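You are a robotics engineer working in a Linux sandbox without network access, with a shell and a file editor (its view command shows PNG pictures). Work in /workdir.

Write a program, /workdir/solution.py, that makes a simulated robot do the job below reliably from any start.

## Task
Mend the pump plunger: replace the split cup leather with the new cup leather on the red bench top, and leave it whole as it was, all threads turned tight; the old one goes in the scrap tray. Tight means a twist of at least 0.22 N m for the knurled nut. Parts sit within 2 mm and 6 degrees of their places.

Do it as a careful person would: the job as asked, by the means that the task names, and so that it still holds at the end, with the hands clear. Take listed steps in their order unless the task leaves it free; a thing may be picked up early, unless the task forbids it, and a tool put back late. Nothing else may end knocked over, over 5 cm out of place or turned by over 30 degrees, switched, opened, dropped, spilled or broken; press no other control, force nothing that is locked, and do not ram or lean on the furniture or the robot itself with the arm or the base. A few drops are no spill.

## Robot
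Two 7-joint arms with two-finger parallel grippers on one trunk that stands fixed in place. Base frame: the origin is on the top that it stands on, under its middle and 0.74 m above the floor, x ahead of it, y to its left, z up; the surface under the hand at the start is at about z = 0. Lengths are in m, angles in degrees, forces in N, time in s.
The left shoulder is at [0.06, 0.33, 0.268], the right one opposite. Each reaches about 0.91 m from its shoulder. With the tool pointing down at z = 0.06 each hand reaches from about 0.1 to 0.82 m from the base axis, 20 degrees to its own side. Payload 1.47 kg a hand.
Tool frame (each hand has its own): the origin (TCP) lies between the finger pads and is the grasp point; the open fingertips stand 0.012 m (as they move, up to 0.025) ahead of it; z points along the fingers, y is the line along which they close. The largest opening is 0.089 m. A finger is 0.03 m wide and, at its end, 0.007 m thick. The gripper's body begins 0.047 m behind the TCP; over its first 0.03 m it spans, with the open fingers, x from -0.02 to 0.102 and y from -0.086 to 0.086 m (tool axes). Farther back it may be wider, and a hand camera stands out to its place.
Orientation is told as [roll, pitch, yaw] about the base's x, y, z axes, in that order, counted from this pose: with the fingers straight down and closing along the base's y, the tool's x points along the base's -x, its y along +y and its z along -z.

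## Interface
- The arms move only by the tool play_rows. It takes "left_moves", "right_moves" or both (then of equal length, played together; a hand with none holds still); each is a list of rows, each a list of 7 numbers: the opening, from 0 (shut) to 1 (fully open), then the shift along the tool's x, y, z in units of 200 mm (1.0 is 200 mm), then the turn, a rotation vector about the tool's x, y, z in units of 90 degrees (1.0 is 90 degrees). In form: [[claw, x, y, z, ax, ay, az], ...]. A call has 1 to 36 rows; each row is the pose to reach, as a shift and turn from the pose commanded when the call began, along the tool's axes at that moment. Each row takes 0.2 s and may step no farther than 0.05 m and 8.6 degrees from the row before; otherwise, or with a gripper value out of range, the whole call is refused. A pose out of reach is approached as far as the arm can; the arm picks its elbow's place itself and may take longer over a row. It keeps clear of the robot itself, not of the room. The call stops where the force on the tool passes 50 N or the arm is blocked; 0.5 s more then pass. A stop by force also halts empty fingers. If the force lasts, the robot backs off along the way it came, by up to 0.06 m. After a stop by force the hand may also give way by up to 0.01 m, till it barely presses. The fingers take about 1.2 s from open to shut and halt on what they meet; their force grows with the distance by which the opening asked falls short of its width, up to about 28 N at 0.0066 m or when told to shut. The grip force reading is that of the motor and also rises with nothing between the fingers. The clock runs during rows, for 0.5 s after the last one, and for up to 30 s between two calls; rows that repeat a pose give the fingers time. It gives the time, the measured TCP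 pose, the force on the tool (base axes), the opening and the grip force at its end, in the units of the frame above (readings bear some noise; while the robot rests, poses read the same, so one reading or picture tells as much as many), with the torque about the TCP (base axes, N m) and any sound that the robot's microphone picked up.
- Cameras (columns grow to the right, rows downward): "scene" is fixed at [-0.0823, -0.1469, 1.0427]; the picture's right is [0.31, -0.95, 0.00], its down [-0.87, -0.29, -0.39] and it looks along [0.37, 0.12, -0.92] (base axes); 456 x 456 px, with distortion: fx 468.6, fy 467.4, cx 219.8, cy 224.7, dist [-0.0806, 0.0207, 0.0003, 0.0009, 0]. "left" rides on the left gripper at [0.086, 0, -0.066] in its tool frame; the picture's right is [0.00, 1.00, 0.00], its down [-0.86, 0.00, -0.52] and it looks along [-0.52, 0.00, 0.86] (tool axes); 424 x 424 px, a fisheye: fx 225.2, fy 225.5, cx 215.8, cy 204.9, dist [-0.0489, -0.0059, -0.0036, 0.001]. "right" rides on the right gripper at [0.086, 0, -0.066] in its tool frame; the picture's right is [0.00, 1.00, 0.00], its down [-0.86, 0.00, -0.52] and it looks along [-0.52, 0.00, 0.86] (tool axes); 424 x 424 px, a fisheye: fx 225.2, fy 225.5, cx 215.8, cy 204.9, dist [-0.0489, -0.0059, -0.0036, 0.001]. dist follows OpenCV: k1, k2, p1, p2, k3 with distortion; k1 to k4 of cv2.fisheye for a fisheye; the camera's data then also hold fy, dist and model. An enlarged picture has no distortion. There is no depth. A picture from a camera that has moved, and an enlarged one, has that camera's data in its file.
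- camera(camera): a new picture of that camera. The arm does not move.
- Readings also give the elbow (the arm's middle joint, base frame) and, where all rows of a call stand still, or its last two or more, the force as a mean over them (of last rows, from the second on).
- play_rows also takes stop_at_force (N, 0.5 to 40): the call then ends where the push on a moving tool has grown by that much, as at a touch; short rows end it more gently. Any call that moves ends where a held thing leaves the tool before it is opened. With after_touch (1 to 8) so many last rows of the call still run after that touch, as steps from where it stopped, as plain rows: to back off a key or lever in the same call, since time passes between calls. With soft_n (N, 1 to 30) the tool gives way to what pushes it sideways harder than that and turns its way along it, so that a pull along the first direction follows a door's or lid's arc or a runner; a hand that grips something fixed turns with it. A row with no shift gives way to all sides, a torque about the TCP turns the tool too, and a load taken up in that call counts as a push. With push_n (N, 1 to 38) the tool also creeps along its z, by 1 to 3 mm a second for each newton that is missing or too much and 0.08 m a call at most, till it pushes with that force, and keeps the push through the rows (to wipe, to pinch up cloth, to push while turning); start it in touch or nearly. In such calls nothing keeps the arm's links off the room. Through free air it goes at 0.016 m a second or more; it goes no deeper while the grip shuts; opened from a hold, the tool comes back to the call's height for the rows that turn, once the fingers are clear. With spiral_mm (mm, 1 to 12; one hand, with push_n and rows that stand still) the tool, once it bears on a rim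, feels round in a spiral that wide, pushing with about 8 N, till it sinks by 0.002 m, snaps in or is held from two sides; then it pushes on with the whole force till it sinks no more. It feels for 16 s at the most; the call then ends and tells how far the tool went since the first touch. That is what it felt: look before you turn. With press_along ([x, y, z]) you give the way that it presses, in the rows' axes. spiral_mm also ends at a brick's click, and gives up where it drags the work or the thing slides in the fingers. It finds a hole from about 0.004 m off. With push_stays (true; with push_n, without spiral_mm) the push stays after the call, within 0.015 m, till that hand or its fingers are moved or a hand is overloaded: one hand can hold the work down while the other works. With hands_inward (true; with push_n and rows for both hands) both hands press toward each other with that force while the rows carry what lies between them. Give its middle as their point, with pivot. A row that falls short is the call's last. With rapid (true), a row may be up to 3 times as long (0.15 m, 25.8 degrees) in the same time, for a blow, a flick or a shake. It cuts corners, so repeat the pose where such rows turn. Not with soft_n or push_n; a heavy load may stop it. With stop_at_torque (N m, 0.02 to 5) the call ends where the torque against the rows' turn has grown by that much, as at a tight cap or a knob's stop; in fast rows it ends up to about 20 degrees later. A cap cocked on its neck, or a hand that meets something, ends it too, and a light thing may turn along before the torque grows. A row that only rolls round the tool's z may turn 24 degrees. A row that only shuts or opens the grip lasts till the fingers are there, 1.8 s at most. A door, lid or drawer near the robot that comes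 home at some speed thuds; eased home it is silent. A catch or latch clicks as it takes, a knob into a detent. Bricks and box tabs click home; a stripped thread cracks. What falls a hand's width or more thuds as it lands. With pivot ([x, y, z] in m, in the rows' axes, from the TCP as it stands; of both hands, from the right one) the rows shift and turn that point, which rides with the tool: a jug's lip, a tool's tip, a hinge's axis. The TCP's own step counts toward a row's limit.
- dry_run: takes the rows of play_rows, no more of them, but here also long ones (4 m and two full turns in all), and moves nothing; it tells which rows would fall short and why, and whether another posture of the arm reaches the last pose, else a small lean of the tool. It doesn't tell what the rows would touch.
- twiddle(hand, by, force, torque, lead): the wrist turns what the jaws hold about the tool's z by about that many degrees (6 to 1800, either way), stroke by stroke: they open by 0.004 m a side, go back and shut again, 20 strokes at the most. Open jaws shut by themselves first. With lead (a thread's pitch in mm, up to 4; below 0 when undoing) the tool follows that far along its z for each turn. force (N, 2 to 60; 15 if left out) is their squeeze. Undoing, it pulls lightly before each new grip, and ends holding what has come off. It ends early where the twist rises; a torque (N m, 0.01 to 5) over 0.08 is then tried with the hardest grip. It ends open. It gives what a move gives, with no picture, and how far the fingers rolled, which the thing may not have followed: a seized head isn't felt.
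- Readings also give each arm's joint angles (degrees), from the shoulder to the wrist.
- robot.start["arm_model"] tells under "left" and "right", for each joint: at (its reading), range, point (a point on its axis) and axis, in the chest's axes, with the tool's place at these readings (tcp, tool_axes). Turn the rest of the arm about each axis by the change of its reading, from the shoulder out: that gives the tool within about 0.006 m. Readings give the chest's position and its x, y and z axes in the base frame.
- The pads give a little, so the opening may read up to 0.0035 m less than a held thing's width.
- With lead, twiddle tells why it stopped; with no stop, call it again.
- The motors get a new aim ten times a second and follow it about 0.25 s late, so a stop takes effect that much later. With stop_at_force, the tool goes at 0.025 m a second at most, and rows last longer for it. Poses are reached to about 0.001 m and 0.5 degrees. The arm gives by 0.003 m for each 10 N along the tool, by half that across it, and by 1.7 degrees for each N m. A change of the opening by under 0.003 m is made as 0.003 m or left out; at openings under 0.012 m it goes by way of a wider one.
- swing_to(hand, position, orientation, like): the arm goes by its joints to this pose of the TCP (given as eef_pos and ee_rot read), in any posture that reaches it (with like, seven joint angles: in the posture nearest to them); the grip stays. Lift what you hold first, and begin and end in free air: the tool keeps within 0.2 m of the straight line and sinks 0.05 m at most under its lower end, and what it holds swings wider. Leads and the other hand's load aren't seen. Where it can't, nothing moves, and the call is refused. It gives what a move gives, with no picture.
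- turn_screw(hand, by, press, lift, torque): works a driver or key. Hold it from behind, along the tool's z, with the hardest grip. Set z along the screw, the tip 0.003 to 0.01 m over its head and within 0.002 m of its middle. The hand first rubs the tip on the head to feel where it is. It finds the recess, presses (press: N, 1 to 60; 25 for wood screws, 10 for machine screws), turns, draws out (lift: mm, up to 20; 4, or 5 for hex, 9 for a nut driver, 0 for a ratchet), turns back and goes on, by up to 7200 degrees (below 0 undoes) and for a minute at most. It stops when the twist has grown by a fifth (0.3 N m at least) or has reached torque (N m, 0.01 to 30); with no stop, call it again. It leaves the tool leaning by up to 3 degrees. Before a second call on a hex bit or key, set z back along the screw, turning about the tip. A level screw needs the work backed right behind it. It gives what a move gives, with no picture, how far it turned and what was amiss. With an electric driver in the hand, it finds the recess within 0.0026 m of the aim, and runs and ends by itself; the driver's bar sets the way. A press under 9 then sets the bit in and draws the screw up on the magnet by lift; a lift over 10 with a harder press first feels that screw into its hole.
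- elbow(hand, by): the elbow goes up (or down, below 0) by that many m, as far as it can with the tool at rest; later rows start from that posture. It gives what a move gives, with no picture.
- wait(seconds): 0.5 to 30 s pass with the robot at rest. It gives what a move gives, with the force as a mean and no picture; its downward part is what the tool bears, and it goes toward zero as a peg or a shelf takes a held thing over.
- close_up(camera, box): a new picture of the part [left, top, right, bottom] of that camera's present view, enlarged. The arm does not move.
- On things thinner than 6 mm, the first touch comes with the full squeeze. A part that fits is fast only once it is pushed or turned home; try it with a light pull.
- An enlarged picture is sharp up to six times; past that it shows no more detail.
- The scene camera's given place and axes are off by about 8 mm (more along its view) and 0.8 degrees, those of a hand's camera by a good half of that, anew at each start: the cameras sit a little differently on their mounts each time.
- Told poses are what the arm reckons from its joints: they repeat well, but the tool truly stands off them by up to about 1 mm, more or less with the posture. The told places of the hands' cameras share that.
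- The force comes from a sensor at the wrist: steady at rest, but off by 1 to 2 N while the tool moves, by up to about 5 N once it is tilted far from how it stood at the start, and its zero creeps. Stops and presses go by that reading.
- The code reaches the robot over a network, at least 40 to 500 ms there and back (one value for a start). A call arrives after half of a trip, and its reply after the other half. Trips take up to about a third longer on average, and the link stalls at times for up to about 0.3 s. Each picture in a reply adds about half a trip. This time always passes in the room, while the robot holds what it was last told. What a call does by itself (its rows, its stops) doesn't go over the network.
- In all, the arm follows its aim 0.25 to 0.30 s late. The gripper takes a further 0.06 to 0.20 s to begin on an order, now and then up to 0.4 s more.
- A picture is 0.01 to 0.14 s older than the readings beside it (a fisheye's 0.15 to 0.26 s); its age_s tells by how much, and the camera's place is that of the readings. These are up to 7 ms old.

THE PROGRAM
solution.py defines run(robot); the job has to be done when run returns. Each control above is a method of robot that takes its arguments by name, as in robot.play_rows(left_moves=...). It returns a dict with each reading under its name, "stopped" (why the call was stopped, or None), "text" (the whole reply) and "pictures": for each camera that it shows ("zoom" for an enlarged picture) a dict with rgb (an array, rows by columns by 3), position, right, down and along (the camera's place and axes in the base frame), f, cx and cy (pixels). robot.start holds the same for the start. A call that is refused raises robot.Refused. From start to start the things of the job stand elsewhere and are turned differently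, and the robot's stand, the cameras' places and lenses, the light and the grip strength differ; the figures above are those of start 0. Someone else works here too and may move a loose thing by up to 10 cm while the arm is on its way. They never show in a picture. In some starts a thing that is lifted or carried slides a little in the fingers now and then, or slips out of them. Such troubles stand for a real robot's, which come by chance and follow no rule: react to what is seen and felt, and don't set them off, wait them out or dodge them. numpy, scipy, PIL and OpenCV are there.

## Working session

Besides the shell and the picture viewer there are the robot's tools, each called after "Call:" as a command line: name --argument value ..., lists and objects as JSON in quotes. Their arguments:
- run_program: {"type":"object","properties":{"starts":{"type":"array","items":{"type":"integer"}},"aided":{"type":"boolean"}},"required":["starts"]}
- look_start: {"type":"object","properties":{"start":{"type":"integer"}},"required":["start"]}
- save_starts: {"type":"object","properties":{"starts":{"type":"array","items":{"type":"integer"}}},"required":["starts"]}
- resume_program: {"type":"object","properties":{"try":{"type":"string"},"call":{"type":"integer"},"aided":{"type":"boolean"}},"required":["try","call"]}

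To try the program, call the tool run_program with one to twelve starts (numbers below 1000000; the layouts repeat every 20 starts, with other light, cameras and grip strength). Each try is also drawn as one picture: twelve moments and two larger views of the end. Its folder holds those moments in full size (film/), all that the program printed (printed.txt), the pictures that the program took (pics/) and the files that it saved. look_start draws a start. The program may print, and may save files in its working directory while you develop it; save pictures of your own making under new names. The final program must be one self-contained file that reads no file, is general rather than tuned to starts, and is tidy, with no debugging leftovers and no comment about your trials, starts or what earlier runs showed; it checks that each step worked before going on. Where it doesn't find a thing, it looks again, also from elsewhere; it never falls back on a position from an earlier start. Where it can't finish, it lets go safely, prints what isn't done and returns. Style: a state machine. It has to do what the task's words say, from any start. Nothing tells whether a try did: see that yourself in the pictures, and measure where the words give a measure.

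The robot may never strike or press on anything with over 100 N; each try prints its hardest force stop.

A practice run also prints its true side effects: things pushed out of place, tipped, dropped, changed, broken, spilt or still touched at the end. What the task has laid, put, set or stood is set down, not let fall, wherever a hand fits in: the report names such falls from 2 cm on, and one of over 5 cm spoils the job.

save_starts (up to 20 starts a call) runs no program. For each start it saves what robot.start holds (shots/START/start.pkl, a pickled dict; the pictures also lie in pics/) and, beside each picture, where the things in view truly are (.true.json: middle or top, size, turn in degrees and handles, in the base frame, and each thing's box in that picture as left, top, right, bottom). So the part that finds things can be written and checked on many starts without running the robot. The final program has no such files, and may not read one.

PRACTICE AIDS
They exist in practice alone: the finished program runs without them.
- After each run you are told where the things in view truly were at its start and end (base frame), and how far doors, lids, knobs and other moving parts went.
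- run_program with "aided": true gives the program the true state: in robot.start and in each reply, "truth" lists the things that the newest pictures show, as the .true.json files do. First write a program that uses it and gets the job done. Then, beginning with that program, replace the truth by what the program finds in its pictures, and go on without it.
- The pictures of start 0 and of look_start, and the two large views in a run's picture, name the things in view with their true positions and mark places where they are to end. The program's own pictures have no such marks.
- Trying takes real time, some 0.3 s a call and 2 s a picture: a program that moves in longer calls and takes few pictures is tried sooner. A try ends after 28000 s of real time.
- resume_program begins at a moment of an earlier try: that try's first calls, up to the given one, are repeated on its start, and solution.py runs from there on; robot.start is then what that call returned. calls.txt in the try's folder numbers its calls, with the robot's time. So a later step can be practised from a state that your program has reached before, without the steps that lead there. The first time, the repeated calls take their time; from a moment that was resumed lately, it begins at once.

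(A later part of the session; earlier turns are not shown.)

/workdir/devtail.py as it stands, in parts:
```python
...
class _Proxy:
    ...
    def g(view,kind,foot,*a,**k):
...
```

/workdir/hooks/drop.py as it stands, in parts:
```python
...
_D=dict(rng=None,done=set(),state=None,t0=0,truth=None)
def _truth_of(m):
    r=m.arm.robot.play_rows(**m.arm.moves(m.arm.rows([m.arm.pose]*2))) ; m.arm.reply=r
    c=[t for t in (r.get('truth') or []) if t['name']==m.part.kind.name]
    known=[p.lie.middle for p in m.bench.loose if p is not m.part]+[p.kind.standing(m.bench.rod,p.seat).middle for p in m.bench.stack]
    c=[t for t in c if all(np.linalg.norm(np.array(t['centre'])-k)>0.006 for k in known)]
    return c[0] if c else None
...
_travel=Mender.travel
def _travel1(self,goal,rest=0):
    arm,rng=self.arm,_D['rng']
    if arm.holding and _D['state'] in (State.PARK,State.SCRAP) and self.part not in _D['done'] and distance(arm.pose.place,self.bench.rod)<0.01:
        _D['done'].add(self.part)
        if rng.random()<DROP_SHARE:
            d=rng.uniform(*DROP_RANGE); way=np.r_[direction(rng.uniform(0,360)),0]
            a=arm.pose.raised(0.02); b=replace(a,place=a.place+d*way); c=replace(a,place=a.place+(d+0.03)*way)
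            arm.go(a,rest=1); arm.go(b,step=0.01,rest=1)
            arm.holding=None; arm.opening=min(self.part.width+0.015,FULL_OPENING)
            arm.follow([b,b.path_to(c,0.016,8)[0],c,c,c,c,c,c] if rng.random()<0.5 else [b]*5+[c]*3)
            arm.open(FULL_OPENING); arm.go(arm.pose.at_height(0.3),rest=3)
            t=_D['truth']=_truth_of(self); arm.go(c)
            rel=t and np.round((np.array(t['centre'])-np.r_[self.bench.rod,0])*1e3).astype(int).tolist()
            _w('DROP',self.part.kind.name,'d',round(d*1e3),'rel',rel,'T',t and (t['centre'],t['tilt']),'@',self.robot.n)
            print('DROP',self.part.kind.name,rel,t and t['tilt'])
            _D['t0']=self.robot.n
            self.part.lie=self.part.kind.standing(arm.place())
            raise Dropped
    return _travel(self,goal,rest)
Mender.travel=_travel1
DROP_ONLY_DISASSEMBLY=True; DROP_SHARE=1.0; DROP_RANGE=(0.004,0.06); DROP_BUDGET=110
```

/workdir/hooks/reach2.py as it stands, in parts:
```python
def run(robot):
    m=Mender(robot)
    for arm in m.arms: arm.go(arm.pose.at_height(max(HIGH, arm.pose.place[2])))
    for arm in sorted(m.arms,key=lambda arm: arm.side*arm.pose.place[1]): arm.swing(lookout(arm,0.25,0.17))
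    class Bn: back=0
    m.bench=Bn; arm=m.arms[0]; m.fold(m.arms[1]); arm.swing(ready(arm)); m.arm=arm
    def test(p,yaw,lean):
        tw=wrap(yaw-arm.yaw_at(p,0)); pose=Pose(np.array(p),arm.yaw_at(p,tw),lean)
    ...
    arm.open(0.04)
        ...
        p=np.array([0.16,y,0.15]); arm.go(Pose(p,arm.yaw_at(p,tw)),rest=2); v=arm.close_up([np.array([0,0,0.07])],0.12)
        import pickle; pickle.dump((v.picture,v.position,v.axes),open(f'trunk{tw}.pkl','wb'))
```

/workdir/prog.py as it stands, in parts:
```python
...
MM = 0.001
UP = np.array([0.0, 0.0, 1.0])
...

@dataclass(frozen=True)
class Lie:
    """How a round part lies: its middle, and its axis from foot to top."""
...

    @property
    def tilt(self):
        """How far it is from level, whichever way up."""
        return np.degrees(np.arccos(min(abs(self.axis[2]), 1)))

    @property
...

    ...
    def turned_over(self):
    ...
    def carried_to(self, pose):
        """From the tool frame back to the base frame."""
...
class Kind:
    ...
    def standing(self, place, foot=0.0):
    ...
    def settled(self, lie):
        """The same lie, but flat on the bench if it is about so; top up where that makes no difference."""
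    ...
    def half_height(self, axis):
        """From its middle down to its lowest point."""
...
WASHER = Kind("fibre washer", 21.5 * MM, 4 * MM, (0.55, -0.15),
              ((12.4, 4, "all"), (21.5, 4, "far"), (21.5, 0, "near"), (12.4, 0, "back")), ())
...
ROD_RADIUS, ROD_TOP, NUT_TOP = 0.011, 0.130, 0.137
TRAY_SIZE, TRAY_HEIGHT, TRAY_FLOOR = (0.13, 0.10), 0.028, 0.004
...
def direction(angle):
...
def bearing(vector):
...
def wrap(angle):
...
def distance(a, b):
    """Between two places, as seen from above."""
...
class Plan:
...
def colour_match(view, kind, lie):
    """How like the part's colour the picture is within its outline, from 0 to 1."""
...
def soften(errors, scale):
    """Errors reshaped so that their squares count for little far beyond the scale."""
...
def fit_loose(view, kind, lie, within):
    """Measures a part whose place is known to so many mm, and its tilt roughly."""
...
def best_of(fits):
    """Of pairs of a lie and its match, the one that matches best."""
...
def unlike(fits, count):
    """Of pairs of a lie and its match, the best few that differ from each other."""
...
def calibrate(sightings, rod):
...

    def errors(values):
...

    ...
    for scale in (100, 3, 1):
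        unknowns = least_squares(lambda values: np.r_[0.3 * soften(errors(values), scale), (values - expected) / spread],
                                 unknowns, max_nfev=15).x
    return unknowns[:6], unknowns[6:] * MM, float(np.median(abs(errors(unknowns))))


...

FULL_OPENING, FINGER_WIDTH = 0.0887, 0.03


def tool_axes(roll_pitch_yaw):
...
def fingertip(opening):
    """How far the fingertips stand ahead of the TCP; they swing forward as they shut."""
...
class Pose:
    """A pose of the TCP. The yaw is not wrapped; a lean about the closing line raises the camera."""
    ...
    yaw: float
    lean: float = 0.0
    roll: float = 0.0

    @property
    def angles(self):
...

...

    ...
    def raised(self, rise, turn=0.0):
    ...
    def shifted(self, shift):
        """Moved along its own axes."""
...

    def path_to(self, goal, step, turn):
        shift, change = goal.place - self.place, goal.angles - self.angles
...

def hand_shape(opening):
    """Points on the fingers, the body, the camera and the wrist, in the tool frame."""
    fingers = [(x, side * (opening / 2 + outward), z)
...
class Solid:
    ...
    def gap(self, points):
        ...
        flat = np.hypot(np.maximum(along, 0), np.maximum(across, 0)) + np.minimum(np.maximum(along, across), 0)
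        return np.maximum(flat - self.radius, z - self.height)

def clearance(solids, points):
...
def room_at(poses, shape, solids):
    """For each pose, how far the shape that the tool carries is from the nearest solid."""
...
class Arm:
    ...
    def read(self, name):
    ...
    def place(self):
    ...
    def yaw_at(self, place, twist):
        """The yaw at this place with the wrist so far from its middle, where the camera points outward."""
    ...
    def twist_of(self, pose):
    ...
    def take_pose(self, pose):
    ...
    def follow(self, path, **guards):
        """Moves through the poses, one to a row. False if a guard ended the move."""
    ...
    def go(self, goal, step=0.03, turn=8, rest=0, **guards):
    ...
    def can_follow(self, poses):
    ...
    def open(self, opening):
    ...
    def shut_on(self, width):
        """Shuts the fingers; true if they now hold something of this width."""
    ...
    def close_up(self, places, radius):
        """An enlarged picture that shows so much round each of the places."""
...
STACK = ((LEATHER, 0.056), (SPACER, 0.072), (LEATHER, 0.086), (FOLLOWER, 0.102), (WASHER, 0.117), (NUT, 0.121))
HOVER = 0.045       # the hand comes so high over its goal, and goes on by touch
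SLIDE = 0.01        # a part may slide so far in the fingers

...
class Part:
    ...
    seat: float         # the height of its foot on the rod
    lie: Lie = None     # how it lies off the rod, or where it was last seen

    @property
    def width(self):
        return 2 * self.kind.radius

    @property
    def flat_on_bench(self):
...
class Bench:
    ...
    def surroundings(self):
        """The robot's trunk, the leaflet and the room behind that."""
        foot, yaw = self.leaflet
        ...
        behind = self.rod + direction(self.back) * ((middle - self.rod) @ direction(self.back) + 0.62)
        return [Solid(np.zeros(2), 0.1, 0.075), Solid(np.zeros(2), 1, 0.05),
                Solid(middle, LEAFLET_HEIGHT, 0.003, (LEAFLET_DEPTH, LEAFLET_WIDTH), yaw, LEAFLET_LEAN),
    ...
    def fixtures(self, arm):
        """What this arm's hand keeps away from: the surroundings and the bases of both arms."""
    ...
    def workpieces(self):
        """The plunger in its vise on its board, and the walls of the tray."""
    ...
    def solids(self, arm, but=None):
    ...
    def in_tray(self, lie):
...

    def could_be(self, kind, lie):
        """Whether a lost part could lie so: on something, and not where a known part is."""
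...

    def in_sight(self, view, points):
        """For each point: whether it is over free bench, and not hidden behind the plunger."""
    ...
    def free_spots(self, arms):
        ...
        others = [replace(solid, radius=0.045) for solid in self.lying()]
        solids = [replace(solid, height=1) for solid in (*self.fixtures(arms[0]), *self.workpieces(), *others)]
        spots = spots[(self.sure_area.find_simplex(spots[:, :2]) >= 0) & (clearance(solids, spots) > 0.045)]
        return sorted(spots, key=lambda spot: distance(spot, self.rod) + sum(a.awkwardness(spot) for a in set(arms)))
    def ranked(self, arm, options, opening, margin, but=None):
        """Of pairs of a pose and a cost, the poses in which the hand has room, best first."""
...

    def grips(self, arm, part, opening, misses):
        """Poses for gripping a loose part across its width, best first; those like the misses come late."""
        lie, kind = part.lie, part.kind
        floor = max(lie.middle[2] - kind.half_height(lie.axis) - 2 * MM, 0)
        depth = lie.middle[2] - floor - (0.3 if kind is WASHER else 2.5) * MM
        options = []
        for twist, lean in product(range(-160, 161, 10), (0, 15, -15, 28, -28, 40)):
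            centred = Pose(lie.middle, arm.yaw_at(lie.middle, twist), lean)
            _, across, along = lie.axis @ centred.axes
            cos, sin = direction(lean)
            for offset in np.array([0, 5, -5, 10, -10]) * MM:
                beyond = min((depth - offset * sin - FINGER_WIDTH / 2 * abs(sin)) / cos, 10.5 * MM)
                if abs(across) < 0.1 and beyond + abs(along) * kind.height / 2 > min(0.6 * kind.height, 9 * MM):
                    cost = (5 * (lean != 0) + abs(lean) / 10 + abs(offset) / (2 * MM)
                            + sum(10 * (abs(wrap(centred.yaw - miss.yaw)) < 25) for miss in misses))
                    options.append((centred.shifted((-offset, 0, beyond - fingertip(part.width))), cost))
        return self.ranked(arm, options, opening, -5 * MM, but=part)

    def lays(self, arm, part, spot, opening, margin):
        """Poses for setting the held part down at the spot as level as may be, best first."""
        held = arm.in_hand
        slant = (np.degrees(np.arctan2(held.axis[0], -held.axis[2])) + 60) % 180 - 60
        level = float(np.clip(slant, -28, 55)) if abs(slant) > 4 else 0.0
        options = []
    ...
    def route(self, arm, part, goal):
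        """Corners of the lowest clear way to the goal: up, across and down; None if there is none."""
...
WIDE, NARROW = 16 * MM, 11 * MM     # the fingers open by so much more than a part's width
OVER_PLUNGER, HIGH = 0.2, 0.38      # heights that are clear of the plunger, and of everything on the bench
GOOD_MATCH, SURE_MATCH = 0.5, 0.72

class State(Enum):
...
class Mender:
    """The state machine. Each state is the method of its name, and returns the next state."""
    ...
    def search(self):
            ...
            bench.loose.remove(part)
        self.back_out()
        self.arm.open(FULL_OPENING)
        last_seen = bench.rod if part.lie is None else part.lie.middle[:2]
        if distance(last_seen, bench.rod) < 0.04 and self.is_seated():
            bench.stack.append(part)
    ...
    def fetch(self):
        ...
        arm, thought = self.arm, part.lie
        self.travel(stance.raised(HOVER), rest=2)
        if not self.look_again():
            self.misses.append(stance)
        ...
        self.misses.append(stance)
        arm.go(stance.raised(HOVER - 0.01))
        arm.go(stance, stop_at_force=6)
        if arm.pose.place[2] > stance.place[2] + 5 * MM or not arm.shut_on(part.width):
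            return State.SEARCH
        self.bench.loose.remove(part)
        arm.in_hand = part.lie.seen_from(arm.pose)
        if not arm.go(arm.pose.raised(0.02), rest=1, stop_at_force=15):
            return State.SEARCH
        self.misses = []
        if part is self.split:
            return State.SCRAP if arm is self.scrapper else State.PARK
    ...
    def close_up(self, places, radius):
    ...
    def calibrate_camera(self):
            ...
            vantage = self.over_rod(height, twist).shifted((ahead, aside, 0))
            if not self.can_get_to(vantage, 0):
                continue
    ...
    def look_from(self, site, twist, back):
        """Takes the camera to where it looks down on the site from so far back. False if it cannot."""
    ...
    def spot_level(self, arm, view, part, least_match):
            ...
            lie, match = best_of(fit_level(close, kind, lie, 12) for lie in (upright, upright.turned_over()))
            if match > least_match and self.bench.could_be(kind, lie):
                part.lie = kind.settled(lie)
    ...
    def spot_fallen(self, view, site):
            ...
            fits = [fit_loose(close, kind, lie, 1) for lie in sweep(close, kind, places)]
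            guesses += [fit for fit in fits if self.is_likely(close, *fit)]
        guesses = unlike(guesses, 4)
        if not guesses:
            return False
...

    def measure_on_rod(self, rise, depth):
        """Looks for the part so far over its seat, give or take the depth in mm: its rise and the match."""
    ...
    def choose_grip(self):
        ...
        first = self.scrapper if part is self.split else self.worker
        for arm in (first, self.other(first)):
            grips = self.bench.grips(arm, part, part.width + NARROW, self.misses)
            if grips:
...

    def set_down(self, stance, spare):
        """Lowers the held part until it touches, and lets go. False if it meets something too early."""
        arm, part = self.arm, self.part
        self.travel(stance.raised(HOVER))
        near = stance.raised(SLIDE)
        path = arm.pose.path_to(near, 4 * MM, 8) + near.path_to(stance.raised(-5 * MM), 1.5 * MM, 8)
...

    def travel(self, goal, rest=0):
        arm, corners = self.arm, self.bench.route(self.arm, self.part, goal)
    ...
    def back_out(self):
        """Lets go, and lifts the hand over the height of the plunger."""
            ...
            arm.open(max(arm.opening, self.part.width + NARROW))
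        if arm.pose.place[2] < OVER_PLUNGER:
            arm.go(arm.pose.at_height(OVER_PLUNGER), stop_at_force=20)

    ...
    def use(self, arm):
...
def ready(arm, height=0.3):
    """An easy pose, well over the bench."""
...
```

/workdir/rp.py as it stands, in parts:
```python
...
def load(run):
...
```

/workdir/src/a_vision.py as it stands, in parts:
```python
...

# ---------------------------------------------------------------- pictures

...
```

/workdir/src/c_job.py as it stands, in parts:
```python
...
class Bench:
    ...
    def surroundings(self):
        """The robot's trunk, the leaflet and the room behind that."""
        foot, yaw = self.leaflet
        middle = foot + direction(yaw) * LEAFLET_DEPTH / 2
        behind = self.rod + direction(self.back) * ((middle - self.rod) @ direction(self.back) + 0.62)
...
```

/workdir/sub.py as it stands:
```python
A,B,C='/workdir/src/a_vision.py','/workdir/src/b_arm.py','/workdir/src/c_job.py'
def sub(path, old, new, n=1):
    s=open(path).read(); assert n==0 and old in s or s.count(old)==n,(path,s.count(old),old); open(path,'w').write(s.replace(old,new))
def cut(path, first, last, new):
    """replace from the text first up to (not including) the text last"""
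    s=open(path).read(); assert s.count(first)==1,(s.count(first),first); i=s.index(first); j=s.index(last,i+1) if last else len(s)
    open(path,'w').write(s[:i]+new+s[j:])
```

```bash
cd /workdir; python - <<'E'
from sub import *
# --- hand and solids
sub(B,'''FULL_OPENING, FINGER_WIDTH = 0.0887, 0.03
''','''FULL_OPENING, FINGER_WIDTH = 0.0887, 0.03
HOVER = 0.055       # the hand stops so far short of a grip, and goes on by touch
''')
sub(C,'''HOVER = 0.045       # the hand comes so high over its goal, and goes on by touch
''','')
sub(B,'''    def path_to(self, goal, step, turn):''','''    @property
    def hover(self):
        return self.shifted((0, 0, -HOVER))

    def path_to(self, goal, step, turn):''')
cut(B,'''    """Points on the fingers, the body''','''@dataclass(frozen=True)
class Solid''','''    """Points on the fingers and a little outside the body, the camera and the wrist, in the tool frame."""
    fingers = [(x, side * (opening / 2 + outward), z)
               for z, thickness in ((fingertip(opening), 0.007), (0, 0.012), (-0.02, 0.022), (-0.04, 0.04))
               for x, side, outward in product((-0.015, 0, 0.015), (-1, 1), (0, thickness))]
    body = product((-0.026, 0, 0.02), np.linspace(-0.092, 0.092, 11), (-0.041,))
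    camera = product(np.linspace(0.04, 0.11, 5), np.linspace(-0.05, 0.05, 7), (-0.041, -0.1))
    wrist = [(*0.052 * direction(angle), z) for angle in range(0, 360, 20) for z in (-0.071, -0.11, -0.15, -0.23)]
    return np.array([*fingers, *body, *camera, *wrist])


''')
sub(B,'''    lean: float = 0.0

    def gap(self, points):''','''    lean: float = 0.0
    bottom: float = -1.0

    def gap(self, points):''')
sub(B,"return np.maximum(flat - self.radius, z - self.height)","return np.max([flat - self.radius, z - self.height, self.bottom - z], axis=0)")
# --- parts and bench
sub(C,'''    lie: Lie = None     # how it lies off the rod, or where it was last seen

    @property
    def width(self):
        return 2 * self.kind.radius
''','''    lie: Lie = None     # how it lies off the rod, or where it was last seen
    by_faces: bool = False  # it is gripped by its faces, to get it away from what it has rolled against

    @property
    def width(self):
        return self.kind.height if self.by_faces else 2 * self.kind.radius
''')
sub(C,'''        """The robot's trunk, the leaflet and the room behind that."""''','''        """The mast with its foot and bracket, the leaflet and the room behind that."""''')
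sub(C,'''[Solid(np.zeros(2), 0.1, 0.075), Solid(np.zeros(2), 1, 0.05),''','''[Solid(np.zeros(2), 1, 0.053), Solid(np.zeros(2), 0.105, 0.075, bottom=0.072),''')
cut(C,'''    def could_be(self, kind, lie):''','''    def in_sight(''','''    def could_be(self, part, lie):
        """Whether the part could lie so: on something, outside the fixtures and not where its like is."""
        kind = part.kind
        lowest = lie.middle[2] - kind.half_height(lie.axis)
        alike = [other.lie.middle for other in self.loose if other is not part and other.kind.hue == kind.hue]
        alike += [other.kind.standing(self.rod, other.seat).middle for other in self.stack if other.kind is kind]
        return (-8 * MM < lowest < (ROD_TOP + 5 * MM if distance(lie.middle, self.rod) < 0.06 else 0.035)
                and clearance(self.surroundings(), lie.middle) > 0 and lie.middle[0] > -0.05
                and all(distance(lie.middle, shoulder) > 0.095 for shoulder in self.shoulders)
                and all(np.linalg.norm(lie.middle - middle) > 0.025 for middle in alike))

''')
sub(C,'''        solids = [replace(solid, height=1) for solid in (*self.fixtures(arms[0]), *self.workpieces(), *others)]
''','''        solids = [replace(solid, height=1, bottom=-1) for solid in self.fixtures(arms[0]) + self.workpieces() + others]
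''')
cut(C,'''    def grips(self, arm''','''    def lays(''','''    def grips(self, arm, part, opening, misses):
        """Poses for gripping a loose part, best first; those like the misses come late."""
        lie, kind = part.lie, part.kind
        floor = max(lie.middle[2] - kind.half_height(lie.axis) - 2 * MM, 0)
        depth = lie.middle[2] - floor - (0.3 if kind is WASHER else 2.5) * MM
        options = []
        for twist, lean in product(range(-160, 161, 10), (0, 15, -15, 28, -28, 40)):
            centred = Pose(lie.middle, arm.yaw_at(lie.middle, twist), lean)
            _, across, along = abs(lie.axis @ centred.axes)
            square = across > 0.98 if part.by_faces else across < 0.1
            cos, sin = direction(lean)
            for offset in np.array([0, 5, -5, 10, -10]) * MM:
                beyond = min((depth - offset * sin - FINGER_WIDTH / 2 * abs(sin)) / cos, 10.5 * MM)
                if square and beyond + along * kind.height / 2 > min(0.6 * kind.height, 9 * MM):
                    cost = (5 * (lean != 0) + abs(lean) / 10 + abs(offset) / (2 * MM) + 100 * across * (1 - across) * part.by_faces
                            + sum(10 * (abs(wrap(centred.yaw - miss.yaw)) < 25) for miss in misses))
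                    options.append((centred.shifted((-offset, 0, beyond - fingertip(part.width))), cost))
        return self.ranked(arm, options, opening, -5 * MM, but=part)

''')
sub(C," + 100 * across * (1 - across) * part.by_faces","")
sub(C,"square = across > 0.98 if","square = across > 0.985 if")
sub(C,'''        slant = (np.degrees(np.arctan2(held.axis[0], -held.axis[2])) + 60) % 180 - 60
''','''        slant = 0 if part.by_faces else (bearing((-held.axis[2], held.axis[0])) + 60) % 180 - 60
''')
# --- states
sub(C,'''        self.travel(stance.raised(HOVER), rest=2)
        if not self.look_again():''','''        self.travel(stance.hover, rest=2)
        if not self.look_again():''')
sub(C,'''        arm.go(stance.raised(HOVER - 0.01))
        arm.go(stance, stop_at_force=6)
        if arm.pose.place[2] > stance.place[2] + 5 * MM or not arm.shut_on(part.width):
            return State.SEARCH
''','''        arm.follow([stance.hover, *stance.hover.path_to(stance, 0.03, 8)], stop_at_force=6)
        if arm.pose.place[2] > stance.place[2] + 5 * MM or not arm.shut_on(part.width):
            return State.SEARCH
''')
sub(C,'''        if not arm.go(arm.pose.raised(0.02), rest=1, stop_at_force=15):
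            return State.SEARCH
        self.misses = []
        if part is self.split:''','''        if not arm.go(arm.pose.hover if stance.lean else arm.pose.raised(0.02), rest=1, stop_at_force=15):
            return State.SEARCH
        self.misses = []
        if part.by_faces:
            return State.PARK
        if part is self.split:''')
sub(C,'''        self.back_out()
        self.arm.open(FULL_OPENING)
''','''        self.back_out()
        self.arm.open(FULL_OPENING)
        part.by_faces = False
''')
cut(C,'''        guesses = unlike(guesses, 4)
''','''    def measure_on_rod''','''        guesses, twist = unlike(guesses, 3), arm.twist_of(arm.pose)
        for other in (twist + 80, twist - 80):
            if guesses and abs(other) < 130 and self.look_from(guesses[0][0].middle, other, 0.04):
                lie, match = best_of(self.check_guess(*guess) for guess in guesses)
                if match > FAIR_MATCH:
                    self.part.lie = kind.settled(lie)
                    bench.loose.append(self.part)
                    return True
        return False

    def check_guess(self, lie, first_match):
        """Measures what was seen from elsewhere again. Gives its lie and the mean of both matches."""
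        view = self.close_up([lie.middle], self.part.kind.radius + 12 * MM)
        lie, match = fit_loose(view, self.part.kind, lie, 8)
        return lie, self.is_likely(view, self.part, lie, match) * (first_match + match) / 2

    def is_likely(self, view, part, lie, match):
        return match > GOOD_MATCH and self.bench.could_be(part, lie) and colour_match(view, part.kind, lie) > 0.5

    def look_again(self):
        """Measures the loose part from close by, and which way up it is. False if it is not there."""
        part, kind = self.part, self.part.kind
        view = self.close_up([part.lie.middle], kind.radius + 12 * MM)
        fit = fit_level if part.flat_on_bench else fit_loose
        lie, match = best_of(fit(view, kind, lie, 12) for lie in (part.lie, part.lie.turned_over()))
        if not self.is_likely(view, part, lie, match):
            return False
        part.lie = kind.settled(lie)
        return True

''')
sub(C,"self.is_likely(close, *fit)","self.is_likely(close, self.part, *fit)")
sub(C,"if match > least_match and self.bench.could_be(kind, lie):","if match > least_match and self.is_likely(close, part, lie, match):")
sub(C,"GOOD_MATCH, SURE_MATCH = 0.5, 0.72","GOOD_MATCH, FAIR_MATCH, SURE_MATCH = 0.5, 0.65, 0.72")
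cut(C,'''        for arm in (first, self.other(first)):
            grips''','''    def set_down''','''        ways = (True, False) if len(self.misses) % 2 else (False, True)
        for part.by_faces, arm in product(ways, (first, self.other(first))):
            grips = self.bench.grips(arm, part, part.width + NARROW, self.misses)
            if grips:
                self.use(arm).open(part.width + NARROW)
                stance = self.first_in_reach(grips[:10] + grips[10::8][:20])
                if stance is not None:
                    return stance
        return None

''')
cut(C,'''        self.travel(stance.raised(HOVER))
        near''','''    def travel(''','''        self.travel(stance.hover)
        near = stance.raised(SLIDE)
        path = arm.pose.path_to(near, 5 * MM, 8) + near.path_to(stance.raised(-5 * MM), 1.5 * MM, 8)
        arm.follow(path, stop_at_force=4)
        down = arm.pose.place[2] < near.place[2] + MM
        if down:
            arm.open(part.width + spare)
            part.lie = lie = arm.in_hand.carried_to(stance)
            if not part.by_faces:
                floor = TRAY_FLOOR if self.bench.in_tray(lie) else 0
                part.lie = Lie(part.kind.standing(lie.middle, floor).middle, np.sign(lie.axis[2]) * UP)
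        arm.go(stance.hover)
        return down

    # ------------------------------------------------------------ getting about

    def can_get_to(self, goal, *onward):
        corners = self.bench.route(self.arm, self.part, goal)
        return corners is not None and self.arm.can_follow([*corners, *onward])

    def first_in_reach(self, stances):
        return next((stance for stance in stances if self.can_get_to(stance.hover, stance)), None)

''')
sub(C,"self.can_get_to(vantage, 0)","self.can_get_to(vantage)",2)
sub(C,'''        if arm.pose.place[2] < OVER_PLUNGER:
            arm.go(''','''        if arm.pose.lean and arm.pose.place[2] < HOVER:
            arm.go(arm.pose.hover, stop_at_force=20)
        if arm.pose.place[2] < OVER_PLUNGER:
            arm.go(''')
sub(A,'''        unknowns = least_squares(lambda values: np.r_[0.3 * soften(errors(values), scale), (values - expected) / spread],
                                 unknowns, max_nfev=15).x''','''        unknowns = least_squares(
            lambda values: np.r_[0.3 * soften(errors(values), scale), (values - expected) / spread],
            unknowns, max_nfev=15).x''')
E
./build.sh; awk 'length>120' prog.py; grep -n HOVER prog.py
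cat > t_state.py <<'E'
"""load a saved state offline"""
import pickle,zlib,io,sys,numpy as np
exec(open('/workdir/prog.py').read())
np.set_printoptions(precision=3,suppress=True,linewidth=200)
class U(pickle.Unpickler):
    def persistent_load(s,p): return None if p=='robot' else globals()[p[1:]]
def state(run,n):
    S=pickle.loads(zlib.decompress(open(f'/workdir/runs/{run}/states.pkl','rb').read()))
    name,d=U(io.BytesIO(S[n])).load(); m=Mender.__new__(Mender); m.__dict__.update(d); return name,m
E
cat > tmp/g.py <<'E'
import time
exec(open('/workdir/t_state.py').read())
for run,n in (('1060',None),('1062',118),('1062',324),('1067',262),('1071',217),('1078',321),('1061',286),('1066',265)):
    run='026_start'+run
    if n is None: n=[int(l.split()[-1]) for l in open(f'runs/{run}/log.txt') if l.startswith('FETCH')][-1]
    name,m=state(run,n); p=m.part; print(run,name,p.kind.name,p.lie.middle,p.lie.axis)
    for p.by_faces in (False,True):
        for arm in m.arms:
            t=time.time(); g=m.bench.grips(arm,p,p.width+NARROW,[]); arm.opening=p.width+NARROW; arm.take_pose(ready(arm))
            ok=[s for s in g[:10]+g[10::8][:20] if m.bench.route(arm,p,s.hover)]
            if g: print('   ',p.by_faces,arm.hand,len(g),len(ok),[(round(arm.twist_of(s)),s.lean,round(1e3*room_at([s],hand_shape(p.width+NARROW),m.bench.solids(arm,p))[0])) for s in ok[:4]],round(time.time()-t,1))
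E
python tmp/g.py
```

```text
490:HOVER = 0.055       # the hand stops so far short of a grip, and goes on by touch
530:        return self.shifted((0, 0, -HOVER))
1574:        if arm.pose.lean and arm.pose.place[2] < HOVER:
026_start1060 FETCH knurled nut [0.076 0.033 0.025] [-0.091  0.996 -0.008]
    True left 15 11 [(99, -28, 9), (98, -28, 6), (89, -28, 4), (100, -28, 5)] 0.1
    True right 7 6 [(-79, -28, 8), (-78, -28, 6), (-80, -28, 3), (-78, -15, 3)] 0.1
026_start1062 FETCH knurled nut [0.238 0.057 0.024] [ 0.834 -0.551 -0.008]
    False left 59 16 [(20, 0, -1), (20, 0, -1), (-160, 0, -1), (20, 0, -2)] 0.1
    False right 60 17 [(80, 0, -2), (-100, 0, -2), (81, 0, -1), (79, 0, -1)] 0.1
    True left 116 24 [(-71, 0, 8), (109, 0, 8), (-72, 0, 11), (-62, 0, 9)] 0.1
    True right 56 16 [(-10, 0, 7), (-10, 0, 10), (0, 0, 9), (0, 0, 4)] 0.1
026_start1062 FETCH brass spacer [0.16  0.26  0.024] [-0.46  -0.888 -0.023]
    True left 20 12 [(0, -15, 28), (10, -15, 25), (10, -15, 25), (0, -15, 24)] 0.1
    True right 3 3 [(-109, -28, 3), (-109, -28, -2), (-99, -28, -1)] 0.0
026_start1067 FETCH brass spacer [0.083 0.018 0.022] [ 0.239  0.971 -0.022]
026_start1071 FETCH brass spacer [ 0.078 -0.011  0.035] [-0.183  0.983 -0.028]
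    True left 1 0 [] 0.0
    True right 2 0 [] 0.0
026_start1078 FETCH brass spacer [0.075 0.005 0.023] [-0.386 -0.338  0.858]
    False left 1 0 [] 0.0
026_start1061 FETCH split cup leather [0.385 0.099 0.008] [-0. -0. -1.]
    False left 90 14 [(-49, 15, 4), (-50, 0, -4), (-49, 0, -3), (-40, 15, 3)] 0.1
    False right 107 10 [(-140, 0, -1), (81, 15, -2), (-110, 15, -1), (-70, 15, -2)] 0.2
026_start1066 FETCH cup leather [ 0.068 -0.251  0.024] [ 0.486 -0.874  0.002]
    False right 1 1 [(26, -28, -4)] 0.0
```

```bash
cd /workdir; python - <<'E'
from sub import *
import pickle,glob
print([pickle.load(open(f,'rb'))['pictures']['scene']['position'] for f in sorted(glob.glob('shots/*/start.pkl'))][:40:2])
sub(C,'''[Solid(np.zeros(2), 1, 0.053), Solid(np.zeros(2), 0.105, 0.075, bottom=0.072),''','''[Solid(mast, 1, 0.04), Solid(mast, 0.072, 0.053), Solid(mast, 0.105, 0.075, bottom=0.072),''')
sub(C,'''        foot, yaw = self.leaflet
        middle = foot''','''        mast, (foot, yaw) = np.zeros(2), self.leaflet
        middle = foot''')
H='hooks/drop.py'
sub(H,'''    if arm.holding and _D['state'] in (State.PARK,State.SCRAP) and self.part not in _D['done'] and distance(arm.pose.place,self.bench.rod)<0.01:
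        _D['done'].add(self.part)
''','''    if _D['state'] is State.FIT and arm.holding: _travel(self,goal,rest)
    key=(self.part,_D['state'] is State.FIT)
    if arm.holding and _D['state'] in (State.PARK,State.SCRAP,State.FIT) and key not in _D['done'] and distance(arm.pose.place,self.bench.rod)<0.01:
        _D['done'].add(key)
''')
sub(H,"a=arm.pose.raised(0.02);","a=arm.pose.raised(0.02 if not key[1] else 0);")
sub(H,"<0.006 for k in known" if False else ">0.006 for k in known",">0.02 for k in known")
sub(H,"DROP_ONLY_DISASSEMBLY=True; DROP_SHARE=1.0; DROP_RANGE=(0.004,0.06); DROP_BUDGET=110","DROP_ONLY_DISASSEMBLY=False; DROP_SHARE=0.3; DROP_RANGE=(0.002,0.07); DROP_BUDGET=250")
E
./build.sh hook hooks/drop.py
```

```text
[array([-0.0823, -0.1469,  1.0427]), array([-0.085 ,  0.041 ,  0.9509]), array([ 0.2365, -0.9803,  0.3912]), array([ 0.2245, -1.1829,  0.5691]), array([0.8825, 0.697 , 0.4751]), array([-0.6957, -0.5777,  0.5797]), array([-0.7451,  0.0638,  0.6667]), array([0.3788, 0.9553, 0.5005]), array([0.1331, 0.7677, 0.3541]), array([-0.0658,  1.1453,  0.4546])]
```

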